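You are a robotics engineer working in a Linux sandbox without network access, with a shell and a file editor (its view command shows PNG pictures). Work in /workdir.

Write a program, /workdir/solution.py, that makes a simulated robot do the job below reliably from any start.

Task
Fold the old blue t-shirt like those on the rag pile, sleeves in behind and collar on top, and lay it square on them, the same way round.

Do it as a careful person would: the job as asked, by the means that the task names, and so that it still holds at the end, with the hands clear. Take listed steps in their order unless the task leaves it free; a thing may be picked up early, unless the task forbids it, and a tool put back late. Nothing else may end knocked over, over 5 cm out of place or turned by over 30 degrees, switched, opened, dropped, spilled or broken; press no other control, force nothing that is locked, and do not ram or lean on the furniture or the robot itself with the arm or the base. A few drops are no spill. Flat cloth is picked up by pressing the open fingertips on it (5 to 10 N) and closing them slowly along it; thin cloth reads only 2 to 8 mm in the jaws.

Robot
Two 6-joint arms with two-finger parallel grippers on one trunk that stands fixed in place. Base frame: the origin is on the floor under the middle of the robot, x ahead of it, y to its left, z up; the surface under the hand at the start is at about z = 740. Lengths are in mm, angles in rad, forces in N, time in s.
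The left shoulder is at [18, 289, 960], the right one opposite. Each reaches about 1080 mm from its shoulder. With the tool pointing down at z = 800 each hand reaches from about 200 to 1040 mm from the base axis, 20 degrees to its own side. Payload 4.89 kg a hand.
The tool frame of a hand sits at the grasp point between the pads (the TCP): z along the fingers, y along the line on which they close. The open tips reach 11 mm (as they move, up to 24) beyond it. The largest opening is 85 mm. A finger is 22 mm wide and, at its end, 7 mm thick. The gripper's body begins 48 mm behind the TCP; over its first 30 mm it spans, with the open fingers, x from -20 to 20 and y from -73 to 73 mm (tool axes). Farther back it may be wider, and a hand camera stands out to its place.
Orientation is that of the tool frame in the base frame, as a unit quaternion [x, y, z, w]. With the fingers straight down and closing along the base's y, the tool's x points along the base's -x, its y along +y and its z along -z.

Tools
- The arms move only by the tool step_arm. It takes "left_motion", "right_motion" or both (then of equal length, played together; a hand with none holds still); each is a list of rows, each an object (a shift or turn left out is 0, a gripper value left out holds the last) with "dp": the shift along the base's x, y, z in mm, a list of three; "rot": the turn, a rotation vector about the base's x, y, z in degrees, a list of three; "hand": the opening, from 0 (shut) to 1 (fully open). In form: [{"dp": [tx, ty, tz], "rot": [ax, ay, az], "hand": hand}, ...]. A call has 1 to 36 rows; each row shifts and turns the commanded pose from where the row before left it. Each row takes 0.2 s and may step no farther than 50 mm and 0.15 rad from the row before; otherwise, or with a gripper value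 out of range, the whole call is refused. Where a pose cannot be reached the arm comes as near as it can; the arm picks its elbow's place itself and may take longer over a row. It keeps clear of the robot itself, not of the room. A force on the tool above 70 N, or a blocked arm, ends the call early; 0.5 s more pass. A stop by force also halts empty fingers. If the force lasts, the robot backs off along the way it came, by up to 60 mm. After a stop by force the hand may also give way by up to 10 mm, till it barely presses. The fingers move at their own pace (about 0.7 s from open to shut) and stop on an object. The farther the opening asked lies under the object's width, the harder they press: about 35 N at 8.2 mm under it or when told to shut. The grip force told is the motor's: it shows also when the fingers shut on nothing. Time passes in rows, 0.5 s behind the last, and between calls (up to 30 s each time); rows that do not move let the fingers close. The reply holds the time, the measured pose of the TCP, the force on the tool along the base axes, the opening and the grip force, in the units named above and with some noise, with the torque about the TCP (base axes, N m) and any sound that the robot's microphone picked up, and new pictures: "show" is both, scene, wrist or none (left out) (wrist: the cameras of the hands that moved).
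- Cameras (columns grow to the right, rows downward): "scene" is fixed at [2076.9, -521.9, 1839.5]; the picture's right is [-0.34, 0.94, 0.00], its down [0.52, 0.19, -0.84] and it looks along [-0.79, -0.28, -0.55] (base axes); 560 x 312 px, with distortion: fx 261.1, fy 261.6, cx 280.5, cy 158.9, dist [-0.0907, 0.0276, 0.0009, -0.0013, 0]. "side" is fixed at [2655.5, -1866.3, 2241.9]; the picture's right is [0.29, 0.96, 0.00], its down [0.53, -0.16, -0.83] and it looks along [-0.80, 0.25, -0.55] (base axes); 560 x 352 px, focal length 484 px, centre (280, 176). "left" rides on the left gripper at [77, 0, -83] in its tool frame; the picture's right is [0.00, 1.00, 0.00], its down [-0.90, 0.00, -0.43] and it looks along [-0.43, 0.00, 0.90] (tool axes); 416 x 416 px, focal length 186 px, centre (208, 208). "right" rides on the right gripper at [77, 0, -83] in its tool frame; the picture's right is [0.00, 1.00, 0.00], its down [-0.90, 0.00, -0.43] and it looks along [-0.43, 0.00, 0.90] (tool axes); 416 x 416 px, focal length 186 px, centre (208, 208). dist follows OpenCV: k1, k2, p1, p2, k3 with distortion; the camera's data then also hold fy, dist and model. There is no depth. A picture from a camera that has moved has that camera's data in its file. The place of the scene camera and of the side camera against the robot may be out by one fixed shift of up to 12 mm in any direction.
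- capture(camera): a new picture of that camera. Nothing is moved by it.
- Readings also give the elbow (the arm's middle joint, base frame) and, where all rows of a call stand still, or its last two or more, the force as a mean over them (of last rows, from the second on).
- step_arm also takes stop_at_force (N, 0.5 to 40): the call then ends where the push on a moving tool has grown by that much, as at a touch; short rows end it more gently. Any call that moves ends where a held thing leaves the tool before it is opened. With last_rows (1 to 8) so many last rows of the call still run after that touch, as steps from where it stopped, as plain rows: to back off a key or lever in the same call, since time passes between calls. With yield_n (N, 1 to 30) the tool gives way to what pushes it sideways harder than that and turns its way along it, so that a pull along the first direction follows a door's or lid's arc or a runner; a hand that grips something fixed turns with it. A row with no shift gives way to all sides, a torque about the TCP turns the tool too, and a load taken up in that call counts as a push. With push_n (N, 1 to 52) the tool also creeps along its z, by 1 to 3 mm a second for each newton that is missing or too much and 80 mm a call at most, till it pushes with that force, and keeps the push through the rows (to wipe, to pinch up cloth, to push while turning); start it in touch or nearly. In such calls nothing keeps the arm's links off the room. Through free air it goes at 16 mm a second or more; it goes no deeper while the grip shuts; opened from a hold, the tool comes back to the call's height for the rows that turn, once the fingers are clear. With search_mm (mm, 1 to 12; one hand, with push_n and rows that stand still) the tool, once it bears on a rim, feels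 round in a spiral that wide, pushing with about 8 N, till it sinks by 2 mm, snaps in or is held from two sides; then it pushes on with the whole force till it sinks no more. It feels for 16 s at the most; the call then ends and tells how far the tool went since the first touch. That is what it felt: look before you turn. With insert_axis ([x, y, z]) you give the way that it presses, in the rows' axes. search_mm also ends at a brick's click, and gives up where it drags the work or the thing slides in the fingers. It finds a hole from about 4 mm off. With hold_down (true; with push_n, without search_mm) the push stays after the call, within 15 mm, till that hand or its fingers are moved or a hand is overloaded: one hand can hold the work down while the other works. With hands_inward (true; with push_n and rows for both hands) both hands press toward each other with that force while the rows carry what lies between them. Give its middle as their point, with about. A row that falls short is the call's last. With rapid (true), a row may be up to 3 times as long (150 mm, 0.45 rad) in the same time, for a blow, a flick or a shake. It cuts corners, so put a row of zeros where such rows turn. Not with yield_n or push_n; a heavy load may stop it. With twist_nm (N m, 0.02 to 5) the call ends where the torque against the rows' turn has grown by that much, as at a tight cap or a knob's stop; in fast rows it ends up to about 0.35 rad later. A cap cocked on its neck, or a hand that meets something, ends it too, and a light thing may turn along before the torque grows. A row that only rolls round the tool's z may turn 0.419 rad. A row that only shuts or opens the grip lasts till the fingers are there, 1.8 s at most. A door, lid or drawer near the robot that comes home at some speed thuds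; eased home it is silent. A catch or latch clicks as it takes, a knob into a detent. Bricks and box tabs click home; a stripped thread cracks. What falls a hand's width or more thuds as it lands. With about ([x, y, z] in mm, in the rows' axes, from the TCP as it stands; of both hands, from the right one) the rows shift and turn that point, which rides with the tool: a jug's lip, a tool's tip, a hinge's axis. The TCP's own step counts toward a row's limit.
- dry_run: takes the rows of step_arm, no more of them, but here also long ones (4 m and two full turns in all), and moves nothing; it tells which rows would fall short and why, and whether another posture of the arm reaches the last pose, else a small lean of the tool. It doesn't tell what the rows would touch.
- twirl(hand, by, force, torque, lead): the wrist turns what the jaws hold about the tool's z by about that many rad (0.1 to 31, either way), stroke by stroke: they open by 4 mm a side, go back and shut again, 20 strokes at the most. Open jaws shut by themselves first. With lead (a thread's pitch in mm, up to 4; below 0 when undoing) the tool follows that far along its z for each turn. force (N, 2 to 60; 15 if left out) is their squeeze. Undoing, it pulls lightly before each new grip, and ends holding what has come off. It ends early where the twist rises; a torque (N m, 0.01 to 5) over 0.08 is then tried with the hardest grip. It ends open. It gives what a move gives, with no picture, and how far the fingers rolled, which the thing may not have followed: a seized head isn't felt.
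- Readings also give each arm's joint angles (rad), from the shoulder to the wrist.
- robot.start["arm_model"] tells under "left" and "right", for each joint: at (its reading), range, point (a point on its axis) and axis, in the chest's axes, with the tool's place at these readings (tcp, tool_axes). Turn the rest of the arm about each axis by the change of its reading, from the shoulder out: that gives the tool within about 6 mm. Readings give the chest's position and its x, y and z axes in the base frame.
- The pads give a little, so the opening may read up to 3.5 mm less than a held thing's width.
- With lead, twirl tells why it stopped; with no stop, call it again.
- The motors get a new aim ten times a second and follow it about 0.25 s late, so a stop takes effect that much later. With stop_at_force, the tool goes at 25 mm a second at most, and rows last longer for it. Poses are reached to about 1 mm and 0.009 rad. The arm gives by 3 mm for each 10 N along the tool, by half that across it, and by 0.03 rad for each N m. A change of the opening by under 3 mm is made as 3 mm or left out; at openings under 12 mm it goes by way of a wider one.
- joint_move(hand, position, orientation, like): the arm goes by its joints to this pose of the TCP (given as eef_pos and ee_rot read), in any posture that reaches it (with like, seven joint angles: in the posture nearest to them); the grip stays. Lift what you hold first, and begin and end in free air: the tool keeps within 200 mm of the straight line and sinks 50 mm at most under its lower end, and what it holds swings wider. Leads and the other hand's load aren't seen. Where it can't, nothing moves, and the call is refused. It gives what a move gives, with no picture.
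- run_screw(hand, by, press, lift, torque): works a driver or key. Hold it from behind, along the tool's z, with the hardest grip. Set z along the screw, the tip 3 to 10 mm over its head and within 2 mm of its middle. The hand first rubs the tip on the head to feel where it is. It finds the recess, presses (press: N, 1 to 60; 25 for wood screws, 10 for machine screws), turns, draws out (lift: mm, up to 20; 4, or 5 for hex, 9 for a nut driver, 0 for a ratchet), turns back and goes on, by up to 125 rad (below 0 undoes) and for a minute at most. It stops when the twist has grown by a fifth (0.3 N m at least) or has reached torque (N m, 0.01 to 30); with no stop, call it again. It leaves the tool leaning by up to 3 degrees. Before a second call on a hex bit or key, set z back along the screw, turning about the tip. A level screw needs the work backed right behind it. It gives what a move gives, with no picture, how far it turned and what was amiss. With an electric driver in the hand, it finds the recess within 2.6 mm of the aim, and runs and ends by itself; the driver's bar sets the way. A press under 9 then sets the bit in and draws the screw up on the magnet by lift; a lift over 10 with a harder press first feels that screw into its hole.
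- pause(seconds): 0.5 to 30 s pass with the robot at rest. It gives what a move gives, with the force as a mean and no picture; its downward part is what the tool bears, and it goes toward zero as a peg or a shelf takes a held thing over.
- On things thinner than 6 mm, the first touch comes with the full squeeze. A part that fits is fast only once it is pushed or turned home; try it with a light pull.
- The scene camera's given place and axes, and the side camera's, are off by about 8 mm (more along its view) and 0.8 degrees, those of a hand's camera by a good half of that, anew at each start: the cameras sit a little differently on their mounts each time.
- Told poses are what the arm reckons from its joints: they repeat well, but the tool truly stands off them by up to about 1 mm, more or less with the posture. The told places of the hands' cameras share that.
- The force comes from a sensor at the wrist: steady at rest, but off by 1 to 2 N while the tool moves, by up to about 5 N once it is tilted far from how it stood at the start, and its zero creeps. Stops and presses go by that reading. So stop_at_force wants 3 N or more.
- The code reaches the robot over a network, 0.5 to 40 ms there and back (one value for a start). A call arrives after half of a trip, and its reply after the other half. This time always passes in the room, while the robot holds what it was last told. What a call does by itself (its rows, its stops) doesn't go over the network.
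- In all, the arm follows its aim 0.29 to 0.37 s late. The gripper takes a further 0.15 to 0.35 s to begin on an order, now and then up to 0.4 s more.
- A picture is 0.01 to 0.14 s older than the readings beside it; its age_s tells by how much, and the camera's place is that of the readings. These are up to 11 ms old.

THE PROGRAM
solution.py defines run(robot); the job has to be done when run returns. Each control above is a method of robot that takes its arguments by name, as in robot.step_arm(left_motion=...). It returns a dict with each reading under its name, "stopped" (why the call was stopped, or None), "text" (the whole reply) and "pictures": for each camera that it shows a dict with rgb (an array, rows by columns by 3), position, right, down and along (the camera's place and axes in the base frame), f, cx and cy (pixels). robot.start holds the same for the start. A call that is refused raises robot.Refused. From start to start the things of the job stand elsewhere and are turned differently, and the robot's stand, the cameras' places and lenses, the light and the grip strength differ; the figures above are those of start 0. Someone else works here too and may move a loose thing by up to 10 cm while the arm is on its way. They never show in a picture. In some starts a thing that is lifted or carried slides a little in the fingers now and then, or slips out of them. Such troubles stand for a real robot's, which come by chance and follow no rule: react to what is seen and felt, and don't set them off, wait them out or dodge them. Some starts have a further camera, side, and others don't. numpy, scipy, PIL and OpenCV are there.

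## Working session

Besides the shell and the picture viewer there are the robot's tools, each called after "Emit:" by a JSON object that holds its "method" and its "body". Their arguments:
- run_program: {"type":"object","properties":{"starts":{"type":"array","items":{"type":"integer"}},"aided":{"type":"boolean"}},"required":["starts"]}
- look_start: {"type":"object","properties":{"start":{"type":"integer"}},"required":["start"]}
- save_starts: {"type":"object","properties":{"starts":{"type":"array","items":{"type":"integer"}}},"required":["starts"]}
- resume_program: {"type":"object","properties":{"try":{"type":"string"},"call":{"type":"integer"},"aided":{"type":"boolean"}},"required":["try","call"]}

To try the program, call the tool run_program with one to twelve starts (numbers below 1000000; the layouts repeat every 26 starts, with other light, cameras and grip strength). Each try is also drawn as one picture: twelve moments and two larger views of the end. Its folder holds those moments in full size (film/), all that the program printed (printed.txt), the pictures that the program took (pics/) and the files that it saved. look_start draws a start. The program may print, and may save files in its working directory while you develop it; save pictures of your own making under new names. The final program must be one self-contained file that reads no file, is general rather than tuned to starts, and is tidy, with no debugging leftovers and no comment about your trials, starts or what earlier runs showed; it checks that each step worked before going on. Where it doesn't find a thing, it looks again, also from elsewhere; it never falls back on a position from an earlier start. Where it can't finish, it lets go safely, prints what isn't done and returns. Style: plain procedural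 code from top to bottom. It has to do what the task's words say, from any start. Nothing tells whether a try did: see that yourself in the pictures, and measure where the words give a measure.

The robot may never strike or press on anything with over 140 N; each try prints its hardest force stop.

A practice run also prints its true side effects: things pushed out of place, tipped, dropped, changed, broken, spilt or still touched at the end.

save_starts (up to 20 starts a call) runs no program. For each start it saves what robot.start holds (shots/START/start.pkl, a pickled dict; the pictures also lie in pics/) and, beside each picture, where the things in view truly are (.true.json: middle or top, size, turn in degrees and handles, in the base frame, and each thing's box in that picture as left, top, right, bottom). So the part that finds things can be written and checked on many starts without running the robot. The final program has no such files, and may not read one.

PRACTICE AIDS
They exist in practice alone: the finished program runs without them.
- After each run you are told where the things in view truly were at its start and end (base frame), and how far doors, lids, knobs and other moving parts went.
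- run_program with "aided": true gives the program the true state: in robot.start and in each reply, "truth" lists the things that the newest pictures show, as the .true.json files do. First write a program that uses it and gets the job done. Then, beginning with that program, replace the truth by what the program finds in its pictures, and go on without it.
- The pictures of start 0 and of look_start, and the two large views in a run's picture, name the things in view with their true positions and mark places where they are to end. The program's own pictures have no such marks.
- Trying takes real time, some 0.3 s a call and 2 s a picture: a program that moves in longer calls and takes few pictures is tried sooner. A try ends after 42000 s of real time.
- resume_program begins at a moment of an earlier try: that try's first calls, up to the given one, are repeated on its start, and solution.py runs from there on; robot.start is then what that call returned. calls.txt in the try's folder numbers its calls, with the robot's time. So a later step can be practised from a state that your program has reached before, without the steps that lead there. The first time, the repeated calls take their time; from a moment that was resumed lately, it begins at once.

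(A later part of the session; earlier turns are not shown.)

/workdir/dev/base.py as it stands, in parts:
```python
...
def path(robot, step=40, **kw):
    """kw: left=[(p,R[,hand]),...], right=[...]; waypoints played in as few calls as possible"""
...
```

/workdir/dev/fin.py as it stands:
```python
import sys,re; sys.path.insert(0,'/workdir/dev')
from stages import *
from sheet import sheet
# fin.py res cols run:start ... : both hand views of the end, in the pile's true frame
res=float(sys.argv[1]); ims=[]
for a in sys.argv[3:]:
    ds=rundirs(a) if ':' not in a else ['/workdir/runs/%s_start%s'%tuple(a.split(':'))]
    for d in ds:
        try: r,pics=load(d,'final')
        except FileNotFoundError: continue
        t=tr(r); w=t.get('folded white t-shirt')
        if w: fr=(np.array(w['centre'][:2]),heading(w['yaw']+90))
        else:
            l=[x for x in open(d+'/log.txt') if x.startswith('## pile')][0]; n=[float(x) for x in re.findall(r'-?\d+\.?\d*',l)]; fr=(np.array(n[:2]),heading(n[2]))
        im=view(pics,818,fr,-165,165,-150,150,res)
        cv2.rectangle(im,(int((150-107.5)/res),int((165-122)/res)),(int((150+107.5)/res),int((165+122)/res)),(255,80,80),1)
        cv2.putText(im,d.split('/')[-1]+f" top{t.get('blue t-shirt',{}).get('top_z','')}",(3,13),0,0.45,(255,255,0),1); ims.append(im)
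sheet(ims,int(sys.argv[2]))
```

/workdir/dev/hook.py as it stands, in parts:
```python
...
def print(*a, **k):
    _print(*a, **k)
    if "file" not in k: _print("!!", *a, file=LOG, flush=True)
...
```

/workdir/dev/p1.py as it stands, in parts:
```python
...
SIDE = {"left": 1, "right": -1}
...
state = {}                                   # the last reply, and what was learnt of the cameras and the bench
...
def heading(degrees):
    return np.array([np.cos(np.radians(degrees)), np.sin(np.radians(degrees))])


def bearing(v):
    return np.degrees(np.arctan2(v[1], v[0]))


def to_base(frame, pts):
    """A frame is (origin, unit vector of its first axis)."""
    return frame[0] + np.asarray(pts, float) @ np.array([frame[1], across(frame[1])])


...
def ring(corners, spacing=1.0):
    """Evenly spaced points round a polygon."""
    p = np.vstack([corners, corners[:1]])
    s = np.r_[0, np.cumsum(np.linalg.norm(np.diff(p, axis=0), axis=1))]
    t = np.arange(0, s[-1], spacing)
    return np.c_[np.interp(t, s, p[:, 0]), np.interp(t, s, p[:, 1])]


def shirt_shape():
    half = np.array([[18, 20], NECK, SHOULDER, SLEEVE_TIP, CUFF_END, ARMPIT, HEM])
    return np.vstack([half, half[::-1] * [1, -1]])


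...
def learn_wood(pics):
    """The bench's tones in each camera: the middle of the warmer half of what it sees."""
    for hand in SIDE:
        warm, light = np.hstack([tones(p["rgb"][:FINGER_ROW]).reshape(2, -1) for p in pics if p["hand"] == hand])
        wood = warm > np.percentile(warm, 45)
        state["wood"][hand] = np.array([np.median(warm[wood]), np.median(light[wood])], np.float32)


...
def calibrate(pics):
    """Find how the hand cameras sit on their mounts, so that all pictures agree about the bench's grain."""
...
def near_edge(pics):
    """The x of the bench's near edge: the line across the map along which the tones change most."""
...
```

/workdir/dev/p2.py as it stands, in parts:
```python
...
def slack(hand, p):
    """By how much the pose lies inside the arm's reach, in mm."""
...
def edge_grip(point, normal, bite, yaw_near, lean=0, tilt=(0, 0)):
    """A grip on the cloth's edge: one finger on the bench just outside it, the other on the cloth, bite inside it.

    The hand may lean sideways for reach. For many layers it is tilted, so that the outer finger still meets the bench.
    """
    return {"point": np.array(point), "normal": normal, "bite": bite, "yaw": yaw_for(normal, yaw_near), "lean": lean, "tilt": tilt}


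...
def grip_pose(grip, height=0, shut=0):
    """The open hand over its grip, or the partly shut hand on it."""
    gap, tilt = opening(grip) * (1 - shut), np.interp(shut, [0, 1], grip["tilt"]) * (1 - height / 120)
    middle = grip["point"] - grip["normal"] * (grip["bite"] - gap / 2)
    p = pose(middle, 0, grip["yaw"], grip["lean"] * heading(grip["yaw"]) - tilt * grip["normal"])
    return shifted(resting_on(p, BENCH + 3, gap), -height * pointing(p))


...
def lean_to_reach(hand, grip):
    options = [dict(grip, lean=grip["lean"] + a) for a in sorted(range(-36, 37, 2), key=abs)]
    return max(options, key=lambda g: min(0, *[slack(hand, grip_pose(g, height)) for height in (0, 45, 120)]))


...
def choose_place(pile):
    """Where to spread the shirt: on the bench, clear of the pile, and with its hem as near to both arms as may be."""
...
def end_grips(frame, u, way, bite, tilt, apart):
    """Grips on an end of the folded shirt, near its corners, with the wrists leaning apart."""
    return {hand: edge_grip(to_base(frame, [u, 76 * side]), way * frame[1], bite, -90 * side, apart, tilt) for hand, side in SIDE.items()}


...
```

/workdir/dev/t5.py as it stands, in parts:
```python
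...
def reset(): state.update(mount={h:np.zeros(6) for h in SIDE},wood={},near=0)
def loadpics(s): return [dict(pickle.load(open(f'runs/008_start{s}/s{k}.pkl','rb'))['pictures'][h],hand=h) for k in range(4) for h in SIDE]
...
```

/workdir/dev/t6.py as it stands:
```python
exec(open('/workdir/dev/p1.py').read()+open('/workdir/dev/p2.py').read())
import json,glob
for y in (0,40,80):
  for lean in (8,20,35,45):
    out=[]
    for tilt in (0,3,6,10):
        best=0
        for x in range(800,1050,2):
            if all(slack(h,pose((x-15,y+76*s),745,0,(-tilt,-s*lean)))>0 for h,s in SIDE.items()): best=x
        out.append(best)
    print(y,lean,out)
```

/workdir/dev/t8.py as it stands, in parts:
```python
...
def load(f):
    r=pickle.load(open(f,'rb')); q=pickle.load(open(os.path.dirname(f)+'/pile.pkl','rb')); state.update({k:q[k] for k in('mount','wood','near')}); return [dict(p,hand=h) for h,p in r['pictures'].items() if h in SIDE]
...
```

```bash
cd /workdir && grep -h '^## pile ' runs/01[0-8]_*/log.txt | head -0; for d in runs/01[5-8]_*; do echo $d $(grep -h '^## pile ' $d/log.txt | cut -c1-170); done | head -40; cat dev/t5.py | head -30; python3 - <<'E'
import json,glob,numpy as np
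for s in range(26):
    th={}
    for f in glob.glob(f'/workdir/shots/{s}/pics/*.true.json'):
        for t in json.load(open(f))['things']: th[t['name']]=t
    tops=[t for n,t in th.items() if n.startswith('folded')]; w=max(tops,key=lambda t:t['centre'][2])
    print(s,w['centre'],w['yaw']+90,th['blue t-shirt']['centre'],[n for n in th if not n.startswith('folded') and 'blue' not in n], th.get('cardboard sign',{}).get('centre'))
E
```

```text
runs/015_start445
runs/016_start445
runs/017_start445
runs/018_start28 ## pile (array([ 454.2, -304.7]), 7.9) 800.2 [1. 0.6 0.2 0.1] near 234.0 place (array([400., 132.]), -14.0)
runs/018_start34 ## pile (array([ 627.6, -233.7]), -25.8) 798.96 [1. 0.1 0.1 0.1] near 334.0 place (array([410., 180.]), -14.0)
runs/018_start35 ## pile (array([ 688.6, -433.3]), 26.1) 802.73 [1. 0.2 0.1 0.1] near 384.0 place (array([402., 20.]), -2.0)
runs/018_start38 ## pile (array([ 601. , -330.3]), 1.6) 799.42 [1. 0.4 0.2 0.1] near 338.0 place (array([400., 84.]), -10.0)
runs/018_start41 ## pile (array([ 602.2, -466.3]), -3.9) 799.6 [1. 0.2 0.1 0.1] near 332.0 place (array([400., 20.]), -2.0)
runs/018_start46 ## pile (array([ 618.4, -330.9]), -3.9) 797.06 [1. 0.2 0.1 0.1] near 434.0 place (array([462., 100.]), -12.0)
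import sys,pickle,json,glob,time
exec(open('/workdir/dev/p1.py').read())
sys.path.insert(0,'/workdir/dev')
from sheet import sheet
np.set_printoptions(precision=1,suppress=True,linewidth=200)
def reset(): state.update(mount={h:np.zeros(6) for h in SIDE},wood={},near=0)
def loadpics(s): return [dict(pickle.load(open(f'runs/008_start{s}/s{k}.pkl','rb'))['pictures'][h],hand=h) for k in range(4) for h in SIDE]
def truth(s): return {t['name']:t for f in glob.glob(f'shots/{s%26}/pics/*.true.json') for t in json.load(open(f))['things']}
ST=[1,2,5,6,7,8,9,11,15,18,20,24]
def draw(pics,z,box=(250,900,-600,400),sc=1):
    acc=np.zeros((*MAP_SIZE,3),'u1'); near=np.full(MAP_SIZE,np.inf)
    for p in pics:
        rgb,seen=top_view(p,z); a=np.linalg.norm(map_xy()-p['position'][:2],axis=-1); b=seen&(a<near); acc[b]=rgb[b]; near[b]=a[b]
    return acc
def dot(im,p,c,r=1):
    q=(np.array(p)-MAP_AT)/CELL; cv2.circle(im,(int(round(q[1])),int(round(q[0]))),r,c,-1 if r<3 else 1)
def cut(im,x0,x1,y0,y1): return im[int((x0-150)/2):int((x1-150)/2),int((y0+850)/2):int((y1+850)/2)]
if __name__=='__main__':
  ims=[];L={}
  for s in ST:
    reset(); pics=loadpics(s); T=truth(s); t=time.time()
    learn_wood(pics[2:]); calibrate(pics); state['near']=near_edge(pics)
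    m,seen=blue_mask(pics[4:8],743); line=outline(m); L[s]=line
    back, ahead = np.roll(line, 50, 0) - line, np.roll(line, -50, 0) - line
    angle = np.degrees(np.arctan2(ahead[:, 0] * back[:, 1] - ahead[:, 1] * back[:, 0], (ahead * back).sum(1))) % 360
    corners = np.flatnonzero((angle == ndimage.minimum_filter1d(angle, 61, mode="wrap")) & (angle < 125))
    oc=np.array(T['blue t-shirt']['own_corners'])[:,:2]
    iL,iR=[corners[np.linalg.norm(line[corners]-oc[k],axis=1).argmin()] for k in(3,2)]
    print(s,np.round(list(state['wood'].values()),2).ravel().tolist()[::2].__repr__()[:0],'near',state['near'],round(time.time()-t,1),line[iL]-oc[3],line[iR]-oc[2],(iL-iR)%len(line),len(line),[(('L' if i==iL else 'R' if i==iR else ''),int(angle[i]),straight_run(line,i,-1),straight_run(line,i,1)) for i in corners])
    im=draw(pics[4:8],743)
0 [599.0, -401.0, 792.0] 2.0 [459.0, -32.0, 753.0] ['cardboard sign'] [816.0, -435.0, 772.0]
1 [614.0, -366.0, 792.0] -18.0 [675.0, 16.0, 753.0] [] None
2 [455.0, -304.0, 792.0] 7.0 [493.0, 92.0, 753.0] ['cardboard sign', 'knee pad'] [766.0, -285.0, 772.0]
3 [530.0, -405.0, 792.0] -4.0 [493.0, -52.0, 753.0] ['knee pad'] None
4 [534.0, -420.0, 792.0] 1.0 [495.0, -35.0, 753.0] ['cardboard sign'] [815.0, -435.0, 772.0]
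5 [538.0, -470.0, 792.0] 26.0 [541.0, -32.0, 753.0] ['cardboard sign'] [816.0, -435.0, 772.0]
6 [649.0, -359.0, 792.0] -6.0 [577.0, -84.0, 753.0] ['cardboard sign'] [866.0, -435.0, 772.0]
7 [636.0, -308.0, 792.0] 10.0 [639.0, -31.0, 753.0] ['cardboard sign'] [966.0, -385.0, 772.0]
8 [628.0, -234.0, 792.0] -27.0 [581.0, 114.0, 753.0] ['cardboard sign', 'knee pad'] [865.0, -285.0, 772.0]
9 [689.0, -432.0, 792.0] 25.0 [573.0, -92.0, 753.0] ['cardboard sign', 'knee pad'] [916.0, -435.0, 772.0]
10 [504.0, -361.0, 792.0] 15.0 [518.0, 7.0, 753.0] ['cardboard sign'] [816.0, -435.0, 772.0]
11 [651.0, -440.0, 792.0] 19.0 [654.0, -103.0, 753.0] ['cardboard sign'] [916.0, -435.0, 772.0]
12 [600.0, -328.0, 792.0] 0.0 [576.0, 69.0, 753.0] ['cardboard sign'] [866.0, -335.0, 772.0]
13 [508.0, -431.0, 792.0] 18.0 [530.0, -19.0, 753.0] ['cardboard sign', 'knee pad'] [816.0, -385.0, 772.0]
14 [459.0, -425.0, 792.0] 9.0 [537.0, 28.0, 753.0] ['cardboard sign'] [816.0, -385.0, 772.0]
15 [603.0, -465.0, 792.0] -5.0 [531.0, -31.0, 753.0] ['cardboard sign', 'knee pad'] [865.0, -435.0, 772.0]
16 [495.0, -410.0, 792.0] -12.0 [451.0, -20.0, 753.0] ['cardboard sign', 'penetrating oil can', 'lid'] [816.0, -435.0, 772.0]
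17 [616.0, -338.0, 792.0] -20.0 [536.0, 6.0, 753.0] ['cardboard sign'] [865.0, -335.0, 772.0]
18 [684.0, -291.0, 792.0] 16.0 [689.0, 72.0, 753.0] [] None
19 [584.0, -423.0, 792.0] -14.0 [597.0, -30.0, 753.0] ['cardboard sign'] [916.0, -385.0, 772.0]
20 [620.0, -331.0, 792.0] -5.0 [652.0, -83.0, 753.0] [] None
21 [576.0, -355.0, 792.0] 24.0 [507.0, -5.0, 753.0] ['knee pad', 'cardboard sign'] [816.0, -435.0, 772.0]
22 [560.0, -294.0, 792.0] -8.0 [475.0, 55.0, 753.0] ['cardboard sign', 'knee pad'] [816.0, -335.0, 772.0]
23 [644.0, -357.0, 792.0] 2.0 [589.0, 14.0, 753.0] ['cardboard sign'] [866.0, -385.0, 772.0]
24 [490.0, -416.0, 792.0] -8.0 [532.0, -103.0, 753.0] ['cardboard sign'] [815.0, -435.0, 772.0]
25 [554.0, -395.0, 792.0] -5.0 [576.0, -35.0, 753.0] ['cardboard sign'] [866.0, -385.0, 772.0]
```

```bash
cd /workdir && cat > dev/t9.py <<'E'
exec(open('/workdir/dev/p1.py').read()+open('/workdir/dev/p2.py').read())
import json,glob,sys,time
LOG=sys.stdout
np.set_printoptions(precision=0,suppress=True,linewidth=200)
NEAR={1:385,3:285,18:435,20:435}
for s in range(26):
    th={}
    for f in glob.glob(f'/workdir/shots/{s}/pics/*.true.json'):
        for t in json.load(open(f))['things']: th[t['name']]=t
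    tops=[t for n,t in th.items() if n.startswith('folded')]; w=max(tops,key=lambda t:t['centre'][2])
    fr=(np.array(w['centre'][:2]),heading(w['yaw']+90)); sg=th.get('cardboard sign')
    state['near']=NEAR.get(s) or sg['centre'][0]-531
    pile={'frame':fr,'line':to_base(fr,ring(np.array([[-122,-107],[122,-107],[122,107],[-122,107.]])))}
    t=time.time(); pl=choose_place(pile); t=time.time()-t
    g={h:lean_to_reach(h,x) for h,x in end_grips(pl,492,1,40,(6,6),8).items()}
    print(s,state['near'],fr[0],round(bearing(fr[1])),'place',pl[0],round(bearing(pl[1])),'hem',to_base(pl,[492,0]),[(x['lean'],[int(slack(h,grip_pose(x,k))) for k in(0,45,120)]) for h,x in g.items()],f'{t:.1f}s',[(n,t['centre']) for n,t in th.items() if not n.startswith(('folded','blue','cardb'))])
E
python3 dev/t9.py; python3 dev/t6.py
```

```text
0 285.0 [ 599. -401.] 2 place [400.  20.] -2 hem [892.   3.] [(8, [15, 21, 33]), (8, [21, 27, 39])] 0.1s []
1 385 [ 614. -366.] -18 place [403.  76.] -8 hem [890.   8.] [(8, [6, 11, 22]), (8, [33, 39, 50])] 0.1s []
2 235.0 [ 455. -304.] 7 place [400. 132.] -14 hem [877.  13.] [(8, [8, 13, 23]), (8, [54, 60, 71])] 0.1s [('knee pad', [800.0, 605.0, 775.0])]
3 285 [ 530. -405.] -4 place [400.  20.] -2 hem [892.   3.] [(8, [15, 21, 33]), (8, [21, 27, 39])] 0.1s [('knee pad', [850.0, 505.0, 775.0])]
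4 284.0 [ 534. -420.] 1 place [400.  20.] -2 hem [892.   3.] [(8, [15, 21, 33]), (8, [21, 27, 39])] 0.1s []
5 285.0 [ 538. -470.] 26 place [400.  20.] -2 hem [892.   3.] [(8, [15, 21, 33]), (8, [21, 27, 39])] 0.1s []
6 335.0 [ 649. -359.] -6 place [400.  52.] -6 hem [889.   1.] [(8, [9, 14, 25]), (8, [32, 38, 50])] 0.1s []
7 435.0 [ 636. -308.] 10 place [463. 116.] -14 hem [940.  -3.] [(28, [-52, -47, -35]), (8, [0, 6, 18])] 0.1s []
8 334.0 [ 628. -234.] -27 place [420. 212.] -14 hem [897.  93.] [(8, [12, 16, 25]), (8, [2, 9, 20])] 0.3s [('knee pad', [900.0, 605.0, 775.0])]
9 385.0 [ 689. -432.] 25 place [403.  20.] -2 hem [895.   3.] [(8, [13, 18, 30]), (8, [18, 24, 36])] 0.1s [('knee pad', [950.0, 455.0, 775.0])]
10 285.0 [ 504. -361.] 15 place [400.  68.] -8 hem [887.  -0.] [(8, [6, 12, 23]), (8, [38, 44, 56])] 0.1s []
11 385.0 [ 651. -440.] 19 place [403.  20.] -2 hem [895.   3.] [(8, [13, 18, 30]), (8, [18, 24, 36])] 0.0s []
12 335.0 [ 600. -328.] 0 place [400. 100.] -12 hem [881.  -2.] [(8, [3, 8, 19]), (8, [52, 58, 69])] 0.0s []
13 285.0 [ 508. -431.] 18 place [400.  20.] -2 hem [892.   3.] [(8, [15, 21, 33]), (8, [21, 27, 39])] 0.0s [('knee pad', [850.0, 505.0, 775.0])]
14 285.0 [ 459. -425.] 9 place [400.  20.] -2 hem [892.   3.] [(8, [15, 21, 33]), (8, [21, 27, 39])] 0.0s []
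15 334.0 [ 603. -465.] -5 place [400.  20.] -2 hem [892.   3.] [(8, [15, 21, 33]), (8, [21, 27, 39])] 0.0s [('knee pad', [900.0, 455.0, 775.0])]
16 285.0 [ 495. -410.] -12 place [400.  20.] -2 hem [892.   3.] [(8, [15, 21, 33]), (8, [21, 27, 39])] 0.0s [('penetrating oil can', [1120.0, -200.0, 1041.0]), ('lid', [1120.0, -200.0, 1113.0])]
17 334.0 [ 616. -338.] -20 place [400. 100.] -12 hem [881.  -2.] [(8, [3, 8, 19]), (8, [52, 58, 69])] 0.1s []
18 435 [ 684. -291.] 16 place [453. 100.] -8 hem [940.  32.] [(40, [-20, -13, -1]), (20, [3, 14, 34])] 0.0s []
19 385.0 [ 584. -423.] -14 place [403.  20.] -2 hem [895.   3.] [(8, [13, 18, 30]), (8, [18, 24, 36])] 0.0s []
20 435 [ 620. -331.] -5 place [463. 116.] -14 hem [940.  -3.] [(28, [-52, -47, -35]), (8, [0, 6, 18])] 0.0s []
21 285.0 [ 576. -355.] 24 place [400.  52.] -6 hem [889.   1.] [(8, [9, 14, 25]), (8, [32, 38, 50])] 0.0s [('knee pad', [850.0, 455.0, 775.0])]
22 285.0 [ 560. -294.] -8 place [410. 156.] -14 hem [887.  37.] [(8, [6, 10, 20]), (8, [35, 41, 53])] 0.1s [('knee pad', [850.0, 555.0, 775.0])]
23 335.0 [ 644. -357.] 2 place [400.  52.] -6 hem [889.   1.] [(8, [9, 14, 25]), (8, [32, 38, 50])] 0.0s []
24 284.0 [ 490. -416.] -8 place [400.  20.] -2 hem [892.   3.] [(8, [15, 21, 33]), (8, [21, 27, 39])] 0.0s []
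25 335.0 [ 554. -395.] -5 place [400.  36.] -4 hem [891.   2.] [(8, [12, 17, 29]), (8, [26, 32, 44])] 0.0s []
0 8 [938, 924, 908, 890]
0 20 [956, 942, 928, 908]
0 35 [972, 958, 946, 926]
0 45 [978, 966, 952, 934]
40 8 [922, 908, 894, 874]
40 20 [944, 930, 916, 896]
40 35 [962, 950, 936, 918]
40 45 [970, 958, 946, 928]
80 8 [904, 890, 876, 858]
80 20 [928, 914, 902, 882]
80 35 [950, 938, 924, 906]
80 45 [960, 948, 936, 918]
```

```bash
cd /workdir && cd /workdir && python3 - <<'E'
import sys; sys.path.insert(0,'dev')
from t5 import *
for s in (1,7,18,20):
    reset(); pics=loadpics(s); learn_wood(pics[2:]); calibrate(pics); print(s, near_edge(pics)+4)
E
```

```text
1 384.0
7 432.0
18 434.0
20 434.0
```

```bash
cd /workdir && cat > dev/t10.py <<'E'
exec(open('/workdir/dev/p1.py').read()+open('/workdir/dev/p2.py').read())
import json,glob,sys,time
np.set_printoptions(precision=0,suppress=True,linewidth=200)
print(slack('left',np.array([949,134,845,-103,-8,-33.])))
for s in (7,18,20):
    th={}
    for f in glob.glob(f'/workdir/shots/{s}/pics/*.true.json'):
        for t in json.load(open(f))['things']: th[t['name']]=t
    tops=[t for n,t in th.items() if n.startswith('folded')]; w=max(tops,key=lambda t:t['centre'][2])
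    fr=(np.array(w['centre'][:2]),heading(w['yaw']+90)); near=435
    line=to_base(fr,ring(np.array([[-122,-107],[122,-107],[122,107],[-122,107.]]))); tree=cKDTree(line); shape=ring(shirt_shape(),5)
    for turn in (6,3,0,-2,-4,-6,-8,-10):
        x=near+8+87*abs(np.sin(np.radians(turn)))
        y=next(y for y in range(20,260,2) if tree.query(to_base((np.array([x,y]),heading(turn)),shape))[0].min()>30 and y>60)
        pl=np.array([x,y]),heading(turn); out=[]
        for v,tilt in ((76,6),(86,6),(86,4),(86,2)):
            o=[]
            for h,side in SIDE.items():
                ls=[(l,slack(h,grip_pose(edge_grip(to_base(pl,[492,v*side]),pl[1],40,-90*side,l,(tilt,tilt))))) for l in range(8,52,2)]
                ok=[l for l,k in ls if k>0]; o.append(ok[0] if ok else int(max(k for l,k in ls))-100)
            out.append(o)
        print(s,turn,pl[0],to_base(pl,[492,0]),out)
E
python3 dev/t10.py; grep -h '^## \(pile \|flat\|strip\|packet\)' runs/018_*/log.txt | sed 's/.*place/place/' | cut -c1-100; python3 - <<'E'
import pickle,json
r=pickle.load(open('/workdir/shots/0/start.pkl','rb')); print(json.dumps(r['arm_model']['left'])[:1500])
E
```

```text
-27.074029509925595
7 6 [452.  84.] [941. 135.] [[8, -143], [8, -141], [8, -133], [8, -125]]
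7 3 [448.  88.] [939. 114.] [[8, -120], [8, -117], [8, -109], [8, -102]]
7 0 [443.  90.] [935.  90.] [[8, 46], [8, 42], [8, 36], [8, 30]]
7 -2 [446.  94.] [938.  77.] [[16, 38], [14, 34], [8, 28], [8, 24]]
7 -4 [449.  96.] [940.  62.] [[32, 30], [30, 28], [16, 24], [8, 18]]
7 -6 [452.  98.] [941.  47.] [[-109, 24], [-109, 22], [-100, 18], [16, 14]]
7 -8 [455.  98.] [942.  30.] [[-122, 20], [-122, 18], [-112, 14], [-103, 10]]
7 -10 [458. 100.] [943.  15.] [[-134, 16], [-134, 14], [-124, 10], [-115, 8]]
18 6 [452.  86.] [941. 137.] [[8, -143], [8, -142], [8, -133], [8, -125]]
18 3 [448.  88.] [939. 114.] [[8, -120], [8, -117], [8, -109], [8, -102]]
18 0 [443.  88.] [935.  88.] [[8, 46], [8, 42], [8, 34], [8, 28]]
18 -2 [446.  90.] [938.  73.] [[16, 36], [14, 34], [8, 28], [8, 22]]
18 -4 [449.  92.] [940.  58.] [[34, 30], [32, 28], [16, 22], [8, 18]]
18 -6 [452.  94.] [941.  43.] [[-110, 24], [-110, 22], [-100, 18], [18, 14]]
18 -8 [455.  96.] [942.  28.] [[-122, 20], [-122, 18], [-113, 14], [-103, 10]]
18 -10 [458. 108.] [943.  23.] [[-132, 16], [-133, 14], [-123, 10], [-113, 8]]
20 6 [452.  68.] [941. 119.] [[8, -138], [8, -137], [8, -128], [8, -120]]
20 3 [448.  78.] [939. 104.] [[8, -117], [8, -115], [8, -107], [8, 50]]
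20 0 [443.  86.] [935.  86.] [[8, 44], [8, 42], [8, 34], [8, 28]]
20 -2 [446.  90.] [938.  73.] [[16, 36], [14, 34], [8, 28], [8, 22]]
20 -4 [449.  94.] [940.  60.] [[34, 30], [32, 28], [16, 22], [8, 18]]
20 -6 [452.  98.] [941.  47.] [[-109, 24], [-109, 22], [-100, 18], [16, 14]]
20 -8 [455. 100.] [942.  32.] [[-122, 20], [-122, 18], [-112, 14], [-103, 10]]
20 -10 [458. 104.] [943.  19.] [[-133, 16], [-133, 14], [-124, 10], [-114, 8]]
place (array([400., 132.]), -14.0)
## flat (array([405.1, 132.5]), -15.0)
## strip (array([397.6, 140.9]), -15.9) 497.94 208.23
## packet (array([402.3, 145.6]), -18.0) 251.49 209.88
place (array([410., 180.]), -14.0)
## flat (array([413. , 178.3]), -14.6)
## strip (array([419.8, 172.5]), -14.2) 491.55 211.54
## packet (array([422.1, 173.4]), -14.6) 244.01 213.23
place (array([402.,  20.]), -2.0)
## flat (array([403.8,  23.8]), -3.3)
## strip (array([397.1,  22.1]), -2.6) 494.15 208.05
## packet (array([399.5,  24.1]), -3.5) 249.33 206.28
place (array([400.,  84.]), -10.0)
## flat (array([407.3,  86. ]), -10.2)
## strip (array([406.3,  93.8]), -10.4) 489.21 207.87
## packet (array([411.6, 100.7]), -13.0) 247.59 213.12
place (array([400.,  20.]), -2.0)
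## flat (array([402.9,  21.9]), -3.1)
## strip (array([406.,  27.]), -4.0) 482.41 208.67
## packet (array([411.6,  27.7]), -4.3) 241.79 207.93
place (array([462., 100.]), -12.0)
## flat (array([460.3,  97.9]), -12.8)
## strip (array([464. ,  97.7]), -12.8) 489.75 210.82
## strip (array([463.6,  97.8]), -12.8) 490.18 211.0
## strip (array([464.8,  97.3]), -12.8) 488.39 210.44
{"at": [0.31137, 0.15568, 0.0, 1.5516, 1.70815, 1.57045, 0.31102], "range": [[-2.96706, 2.96706], [-1.65806, 1.95477], [0.0, 0.0], [0.03491, 2.86234], [-1.15192, 4.76475], [-2.96706, 2.96706], [-3.05433, 3.05433]], "point": [[60.0, 420.0, 0.0], [17.7, 288.6, 0.0], [17.7, 288.6, 0.0], [120.6, 393.1, 419.9], [490.3, 274.2, 366.5], [451.4, 153.3, 366.5], [546.7, 122.6, 266.6]], "axis": [[0.0, 0.0, -1.0], [0.3063, 0.9519, 0.0], [0.0, 0.0, 0.0], [0.3063, 0.9519, 0.0], [-0.3063, -0.9519, 0.0], [0.9519, -0.3063, 0.0009], [-0.0007, 0.0006, 1.0]], "slides": [false, false, false, false, false, false, false], "tcp": [546.8, 122.5, 124.6], "tool_axes": [[-1.0, 0.0003, -0.0007], [0.0003, 1.0, -0.0006], [0.0007, -0.0006, -1.0]]}
```

```bash
cd /workdir && python3 - <<'E'
import sys,glob,pickle; sys.path.insert(0,'dev')
import numpy as np
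np.set_printoptions(precision=1,suppress=True,linewidth=200)
for s in (28,34,35,38,41):
    print(s)
    lines={int(l.split()[0]):l for l in open(f'runs/018_start{s}/log.txt') if l.split()[0].isdigit()}
    for f in sorted(glob.glob(f'runs/018_start{s}/c0*.pkl'))[-8:]:
        r=pickle.load(open(f,'rb')); T=r['truth']; T={t['name']:t for t in (T['things'] if isinstance(T,dict) else T)}
        n=int(f[-7:-4]); b=T.get('blue t-shirt',{})
        print('  ',lines[n].split()[1],*[x for x in lines[n].split(' ',4)[4:]][0][:95].strip().split('\n'),[ (T[k]['centre'][:2],T[k]['yaw']) for k in('folded white t-shirt',) if k in T], b.get('centre'))
E
```

```text
28
   turn_onto_pile/take l[452, 210, 768] F1.9 gap54.4 g0 r[412, 62, 767] F7.7 gap54.8 g1 [([455.0, -304.0], -83.0)] [534.0, 103.0, 751.0]
   turn_onto_pile/take l[470, 204, 770] F7.7 gap6.8 g20 r[430, 56, 768] F9.0 gap6.8 g23 [([455.0, -304.0], -83.0)] [542.0, 102.0, 751.0]
   turn_onto_pile/carry l[609, 159, 1044] F0.0 gap6.4 g19 r[560, 13, 1043] F-0.5 gap5.2 g33 [([455.0, -304.0], -83.0)] [586.0, 86.0, 922.0]
   turn_onto_pile/carry l[289, -252, 1002] F0.4 gap6.4 g18 r[314, -404, 1001] F-0.4 gap5.2 g33 [([455.0, -304.0], -83.0)] [302.0, -328.0, 879.0]
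   turn_onto_pile/carry l[518, -219, 841] F5.9 gap6.8 g20 r[541, -370, 841] F3.5 gap5.2 g33 [([466.0, -302.0], -83.0)] [438.0, -308.0, 814.0]
   turn_onto_pile/let_go l[518, -219, 841] F1.1 gap26.0 g0 r[541, -371, 840] F0.3 gap26.4 g0 [([466.0, -302.0], -83.0)] [436.0, -308.0, 814.0]
   turn_onto_pile/let_go l[578, -208, 951] F-0.1 gap26.0 g0 r[601, -363, 953] F-0.1 gap26.4 g0 [([466.0, -302.0], -83.0)] [439.0, -308.0, 813.0]
   work/look_at_shirt l[618, -193, 1134] F0.1 gap85.2 g0 r[620, -416, 1133] F-0.5 gap85.2 g0 [([466.0, -302.0], -83.0)] [439.0, -308.0, 813.0]
34
   turn_onto_pile/take l[469, 240, 767] F7.0 gap54.7 g1 r[432, 91, 767] F8.6 gap55.2 g2 [([628.0, -234.0], -117.0)] [549.0, 138.0, 751.0]
   turn_onto_pile/take l[487, 236, 767] F8.1 gap4.8 g33 r[451, 87, 768] F10.1 gap8.1 g21 [([628.0, -234.0], -117.0)] [555.0, 134.0, 751.0]
   turn_onto_pile/carry l[623, 200, 1038] F-0.6 gap4.4 g33 r[583, 51, 1037] F-1.1 gap7.6 g19 [([628.0, -234.0], -117.0)] [605.0, 122.0, 926.0]
   turn_onto_pile/carry l[521, -99, 995] F0.3 gap4.4 g33 r[457, -238, 996] F0.6 gap7.6 g20 [([628.0, -234.0], -117.0)] [494.0, -177.0, 884.0]
   turn_onto_pile/carry l[725, -195, 842] F2.2 gap4.8 g32 r[660, -334, 842] F1.9 gap8.1 g20 [([628.0, -234.0], -117.0)] [619.0, -234.0, 816.0]
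   turn_onto_pile/let_go l[726, -196, 841] F0.4 gap25.5 g0 r[660, -334, 840] F0.9 gap26.0 g0 [([628.0, -234.0], -117.0)] [618.0, -233.0, 815.0]
   turn_onto_pile/let_go l[770, -210, 956] F-0.1 gap25.5 g0 r[713, -361, 954] F-0.9 gap26.0 g0 [([628.0, -234.0], -117.0)] [621.0, -235.0, 815.0]
   work/look_at_shirt l[620, -124, 1134] F0.2 gap85.1 g0 r[620, -344, 1134] F0.0 gap84.9 g0 [([628.0, -234.0], -117.0)] [621.0, -235.0, 815.0]
35
   turn_onto_pile/take l[434, 99, 767] F2.9 gap54.4 g0 r[426, -54, 767] F8.0 gap54.8 g2 [] [534.0, 16.0, 751.0]
   turn_onto_pile/take l[452, 97, 770] F6.7 gap7.2 g29 r[444, -55, 768] F11.4 gap6.8 g31 [] [539.0, 15.0, 751.0]
   turn_onto_pile/carry l[595, 89, 1045] F-0.1 gap6.8 g27 r[586, -64, 1044] F-0.3 gap6.8 g29 [] [591.0, 12.0, 929.0]
   turn_onto_pile/carry l[512, -426, 1002] F0.3 gap6.8 g26 r[584, -570, 1002] F0.4 gap6.5 g29 [([689.0, -432.0], -65.0)] [552.0, -504.0, 887.0]
   turn_onto_pile/carry l[716, -325, 846] F2.7 gap6.8 g27 r[791, -469, 844] F2.7 gap6.8 g29 [([689.0, -432.0], -65.0)] [684.0, -441.0, 817.0]
   turn_onto_pile/let_go l[716, -325, 845] F1.3 gap25.9 g0 r[790, -469, 842] F0.5 gap25.6 g0 [([689.0, -432.0], -65.0)] [684.0, -441.0, 817.0]
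   turn_onto_pile/let_go l[758, -284, 955] F1.3 gap25.9 g0 r[845, -444, 956] F-0.2 gap25.6 g0 [([689.0, -432.0], -65.0)] [688.0, -439.0, 815.0]
   work/look_at_shirt l[617, -246, 1133] F0.8 gap85.2 g0 r[620, -469, 1134] F0.5 gap85.2 g0 [([689.0, -432.0], -65.0)] [688.0, -439.0, 815.0]
38
   turn_onto_pile/take l[454, 170, 767] F8.8 gap54.8 g2 r[424, 19, 767] F2.7 gap54.5 g0 [([600.0, -328.0], -90.0)] [540.0, 69.0, 751.0]
   turn_onto_pile/take l[472, 166, 769] F12.1 gap7.5 g21 r[441, 15, 770] F8.3 gap7.2 g26 [([600.0, -328.0], -90.0)] [544.0, 69.0, 751.0]
   turn_onto_pile/carry l[615, 134, 1038] F-1.2 gap6.8 g17 r[580, -17, 1039] F-0.1 gap6.8 g24 [([600.0, -328.0], -90.0)] [597.0, 55.0, 922.0]
   turn_onto_pile/carry l[444, -258, 996] F-0.4 gap6.8 g17 r[448, -413, 997] F-0.3 gap6.8 g24 [([600.0, -328.0], -90.0)] [448.0, -338.0, 879.0]
   turn_onto_pile/carry l[671, -252, 841] F3.4 gap7.2 g19 r[677, -405, 841] F6.8 gap7.2 g26 [([600.0, -328.0], -90.0)] [588.0, -335.0, 814.0]
   turn_onto_pile/let_go l[671, -252, 842] F-0.4 gap26.0 g0 r[677, -405, 842] F0.9 gap26.0 g0 [([600.0, -328.0], -90.0)] [587.0, -335.0, 815.0]
   turn_onto_pile/let_go l[725, -241, 951] F-0.3 gap26.0 g0 r[737, -405, 949] F0.2 gap26.5 g0 [([600.0, -328.0], -90.0)] [593.0, -335.0, 814.0]
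   work/look_at_shirt l[617, -217, 1134] F-0.4 gap85.2 g0 r[620, -441, 1134] F0.6 gap85.2 g0 [([600.0, -328.0], -90.0)] [593.0, -335.0, 814.0]
41
   turn_onto_pile/take l[437, 104, 768] F4.3 gap54.0 g1 r[430, -51, 767] F10.1 gap54.8 g2 [] [540.0, 20.0, 751.0]
   turn_onto_pile/take l[457, 101, 770] F10.4 gap8.0 g30 r[449, -52, 768] F10.2 gap8.0 g28 [([603.0, -465.0], -95.0)] [544.0, 18.0, 751.0]
   turn_onto_pile/carry l[601, 91, 1034] F-0.5 gap7.2 g27 r[590, -64, 1033] F-0.5 gap7.6 g26 [] [598.0, 14.0, 920.0]
   turn_onto_pile/carry l[455, -380, 993] F0.3 gap7.2 g27 r[447, -535, 993] F-0.3 gap7.6 g26 [([603.0, -465.0], -95.0)] [456.0, -459.0, 878.0]
   turn_onto_pile/carry l[670, -386, 845] F3.8 gap7.2 g27 r[668, -547, 841] F4.2 gap8.0 g28 [([604.0, -465.0], -95.0)] [591.0, -467.0, 816.0]
   turn_onto_pile/let_go l[671, -386, 844] F2.5 gap26.4 g0 r[668, -547, 841] F0.7 gap26.0 g0 [([604.0, -465.0], -95.0)] [591.0, -467.0, 816.0]
   turn_onto_pile/let_go l[713, -366, 952] F2.3 gap26.4 g0 r[728, -553, 953] F-0.5 gap26.0 g0 [([604.0, -465.0], -95.0)] [600.0, -467.0, 814.0]
   work/look_at_shirt l[616, -246, 1134] F0.9 gap85.2 g0 r[620, -470, 1134] F-0.9 gap85.2 g0 [([604.0, -465.0], -95.0)] [600.0, -467.0, 814.0]
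```

```bash
cd /workdir && python3 dev/fin.py 0.8 3 018; cat dev/raw.py; ls runs/018_start28 | head -80 | tr '\n' ' '; python3 - <<'E'
import pickle
r=pickle.load(open('/workdir/runs/018_start28/final.pkl','rb')); print(r['truth'])
E
```

```text
import sys,pickle,cv2,numpy as np
sys.path.insert(0,'/workdir/dev')
from sheet import sheet
# raw.py cols scale r0,r1,c0,c1 run:start:name:cams ...
sc=float(sys.argv[2]); r0,r1,c0,c1=map(int,sys.argv[3].split(',')); ims=[]
for a in sys.argv[4:]:
    run,s,name,cam=a.split(':'); r=pickle.load(open(f'/workdir/runs/{run}_start{s}/{name}.pkl','rb'))
    for k,p in r['pictures'].items():
        if k[0] in cam and k in('left','right'):
            im=p['rgb'][r0:r1,c0:c1]; im=cv2.resize(np.clip(im*(100/im.mean()),0,255).astype('u1'),None,fx=sc,fy=sc,interpolation=cv2.INTER_CUBIC); cv2.putText(im,f'{s}:{name}:{k[0]}',(3,13),0,0.45,(255,255,0),1); ims.append(im)
sheet(ims,int(sys.argv[1]))
c001.pkl c002.pkl c003.pkl c004.pkl c005.pkl c006.pkl c007.pkl c009.pkl c010.pkl c011.pkl c012.pkl c013.pkl c014.pkl c015.pkl c016.pkl c018.pkl c019.pkl c020.pkl c021.pkl c022.pkl c023.pkl c024.pkl c026.pkl c027.pkl c028.pkl c029.pkl c030.pkl c031.pkl c032.pkl c034.pkl c035.pkl c036.pkl c037.pkl c038.pkl c039.pkl c040.pkl c042.pkl c043.pkl c044.pkl c045.pkl c046.pkl c047.pkl c048.pkl c050.pkl c051.pkl c052.pkl c053.pkl c054.pkl c055.pkl c056.pkl c057.pkl c058.pkl c059.pkl c061.pkl c062.pkl c063.pkl c064.pkl c065.pkl c066.pkl c067.pkl c068.pkl calls.txt film film.png final.pkl flat.pkl log.txt packet.pkl pics pile.pkl pile2.pkl printed.txt solution.py strip.pkl [{'name': 'blue t-shirt', 'centre': [439.0, -308.0, 813.0], 'corners': [[321.0, -216.0, 811.0], [356.0, -430.0, 810.0], [563.0, -390.0, 816.0], [545.0, -191.0, 808.0]], 'top_z': 836.0, 'own_corners':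 [[553.0, -250.0, 817.0], [554.0, -334.0, 821.0], [444.0, -263.0, 817.0], [462.0, -353.0, 816.0]], 'lies_open': 0.27, 'neck': [549.0, -290.0, 823.0]}, {'name': 'folded white t-shirt', 'centre': [466.0, -302.0, 792.0], 'size': [215.0, 244.0, 21.0], 'yaw': -83.0, 'tilt': 0, 'foot_top_z': [781.0, 802.0]}, {'name': 'cardboard sign', 'centre': [766.0, -285.0, 772.0], 'size': [160.0, 66.0, 65.0], 'yaw': -90.0, 'tilt': 0, 'foot_top_z': [740.0, 805.0]}, {'name': 'folded green t-shirt', 'centre': [461.0, -305.0, 771.0], 'size': [215.0, 244.0, 21.0], 'yaw': -81.0, 'tilt': 0, 'foot_top_z': [759.0, 783.0]}, {'name': 'folded grey t-shirt', 'centre': [466.0, -299.0, 750.0], 'size': [215.0, 244.0, 21.0], 'yaw': -84.0, 'tilt': 0, 'foot_top_z': [738.0, 762.0]}]
```

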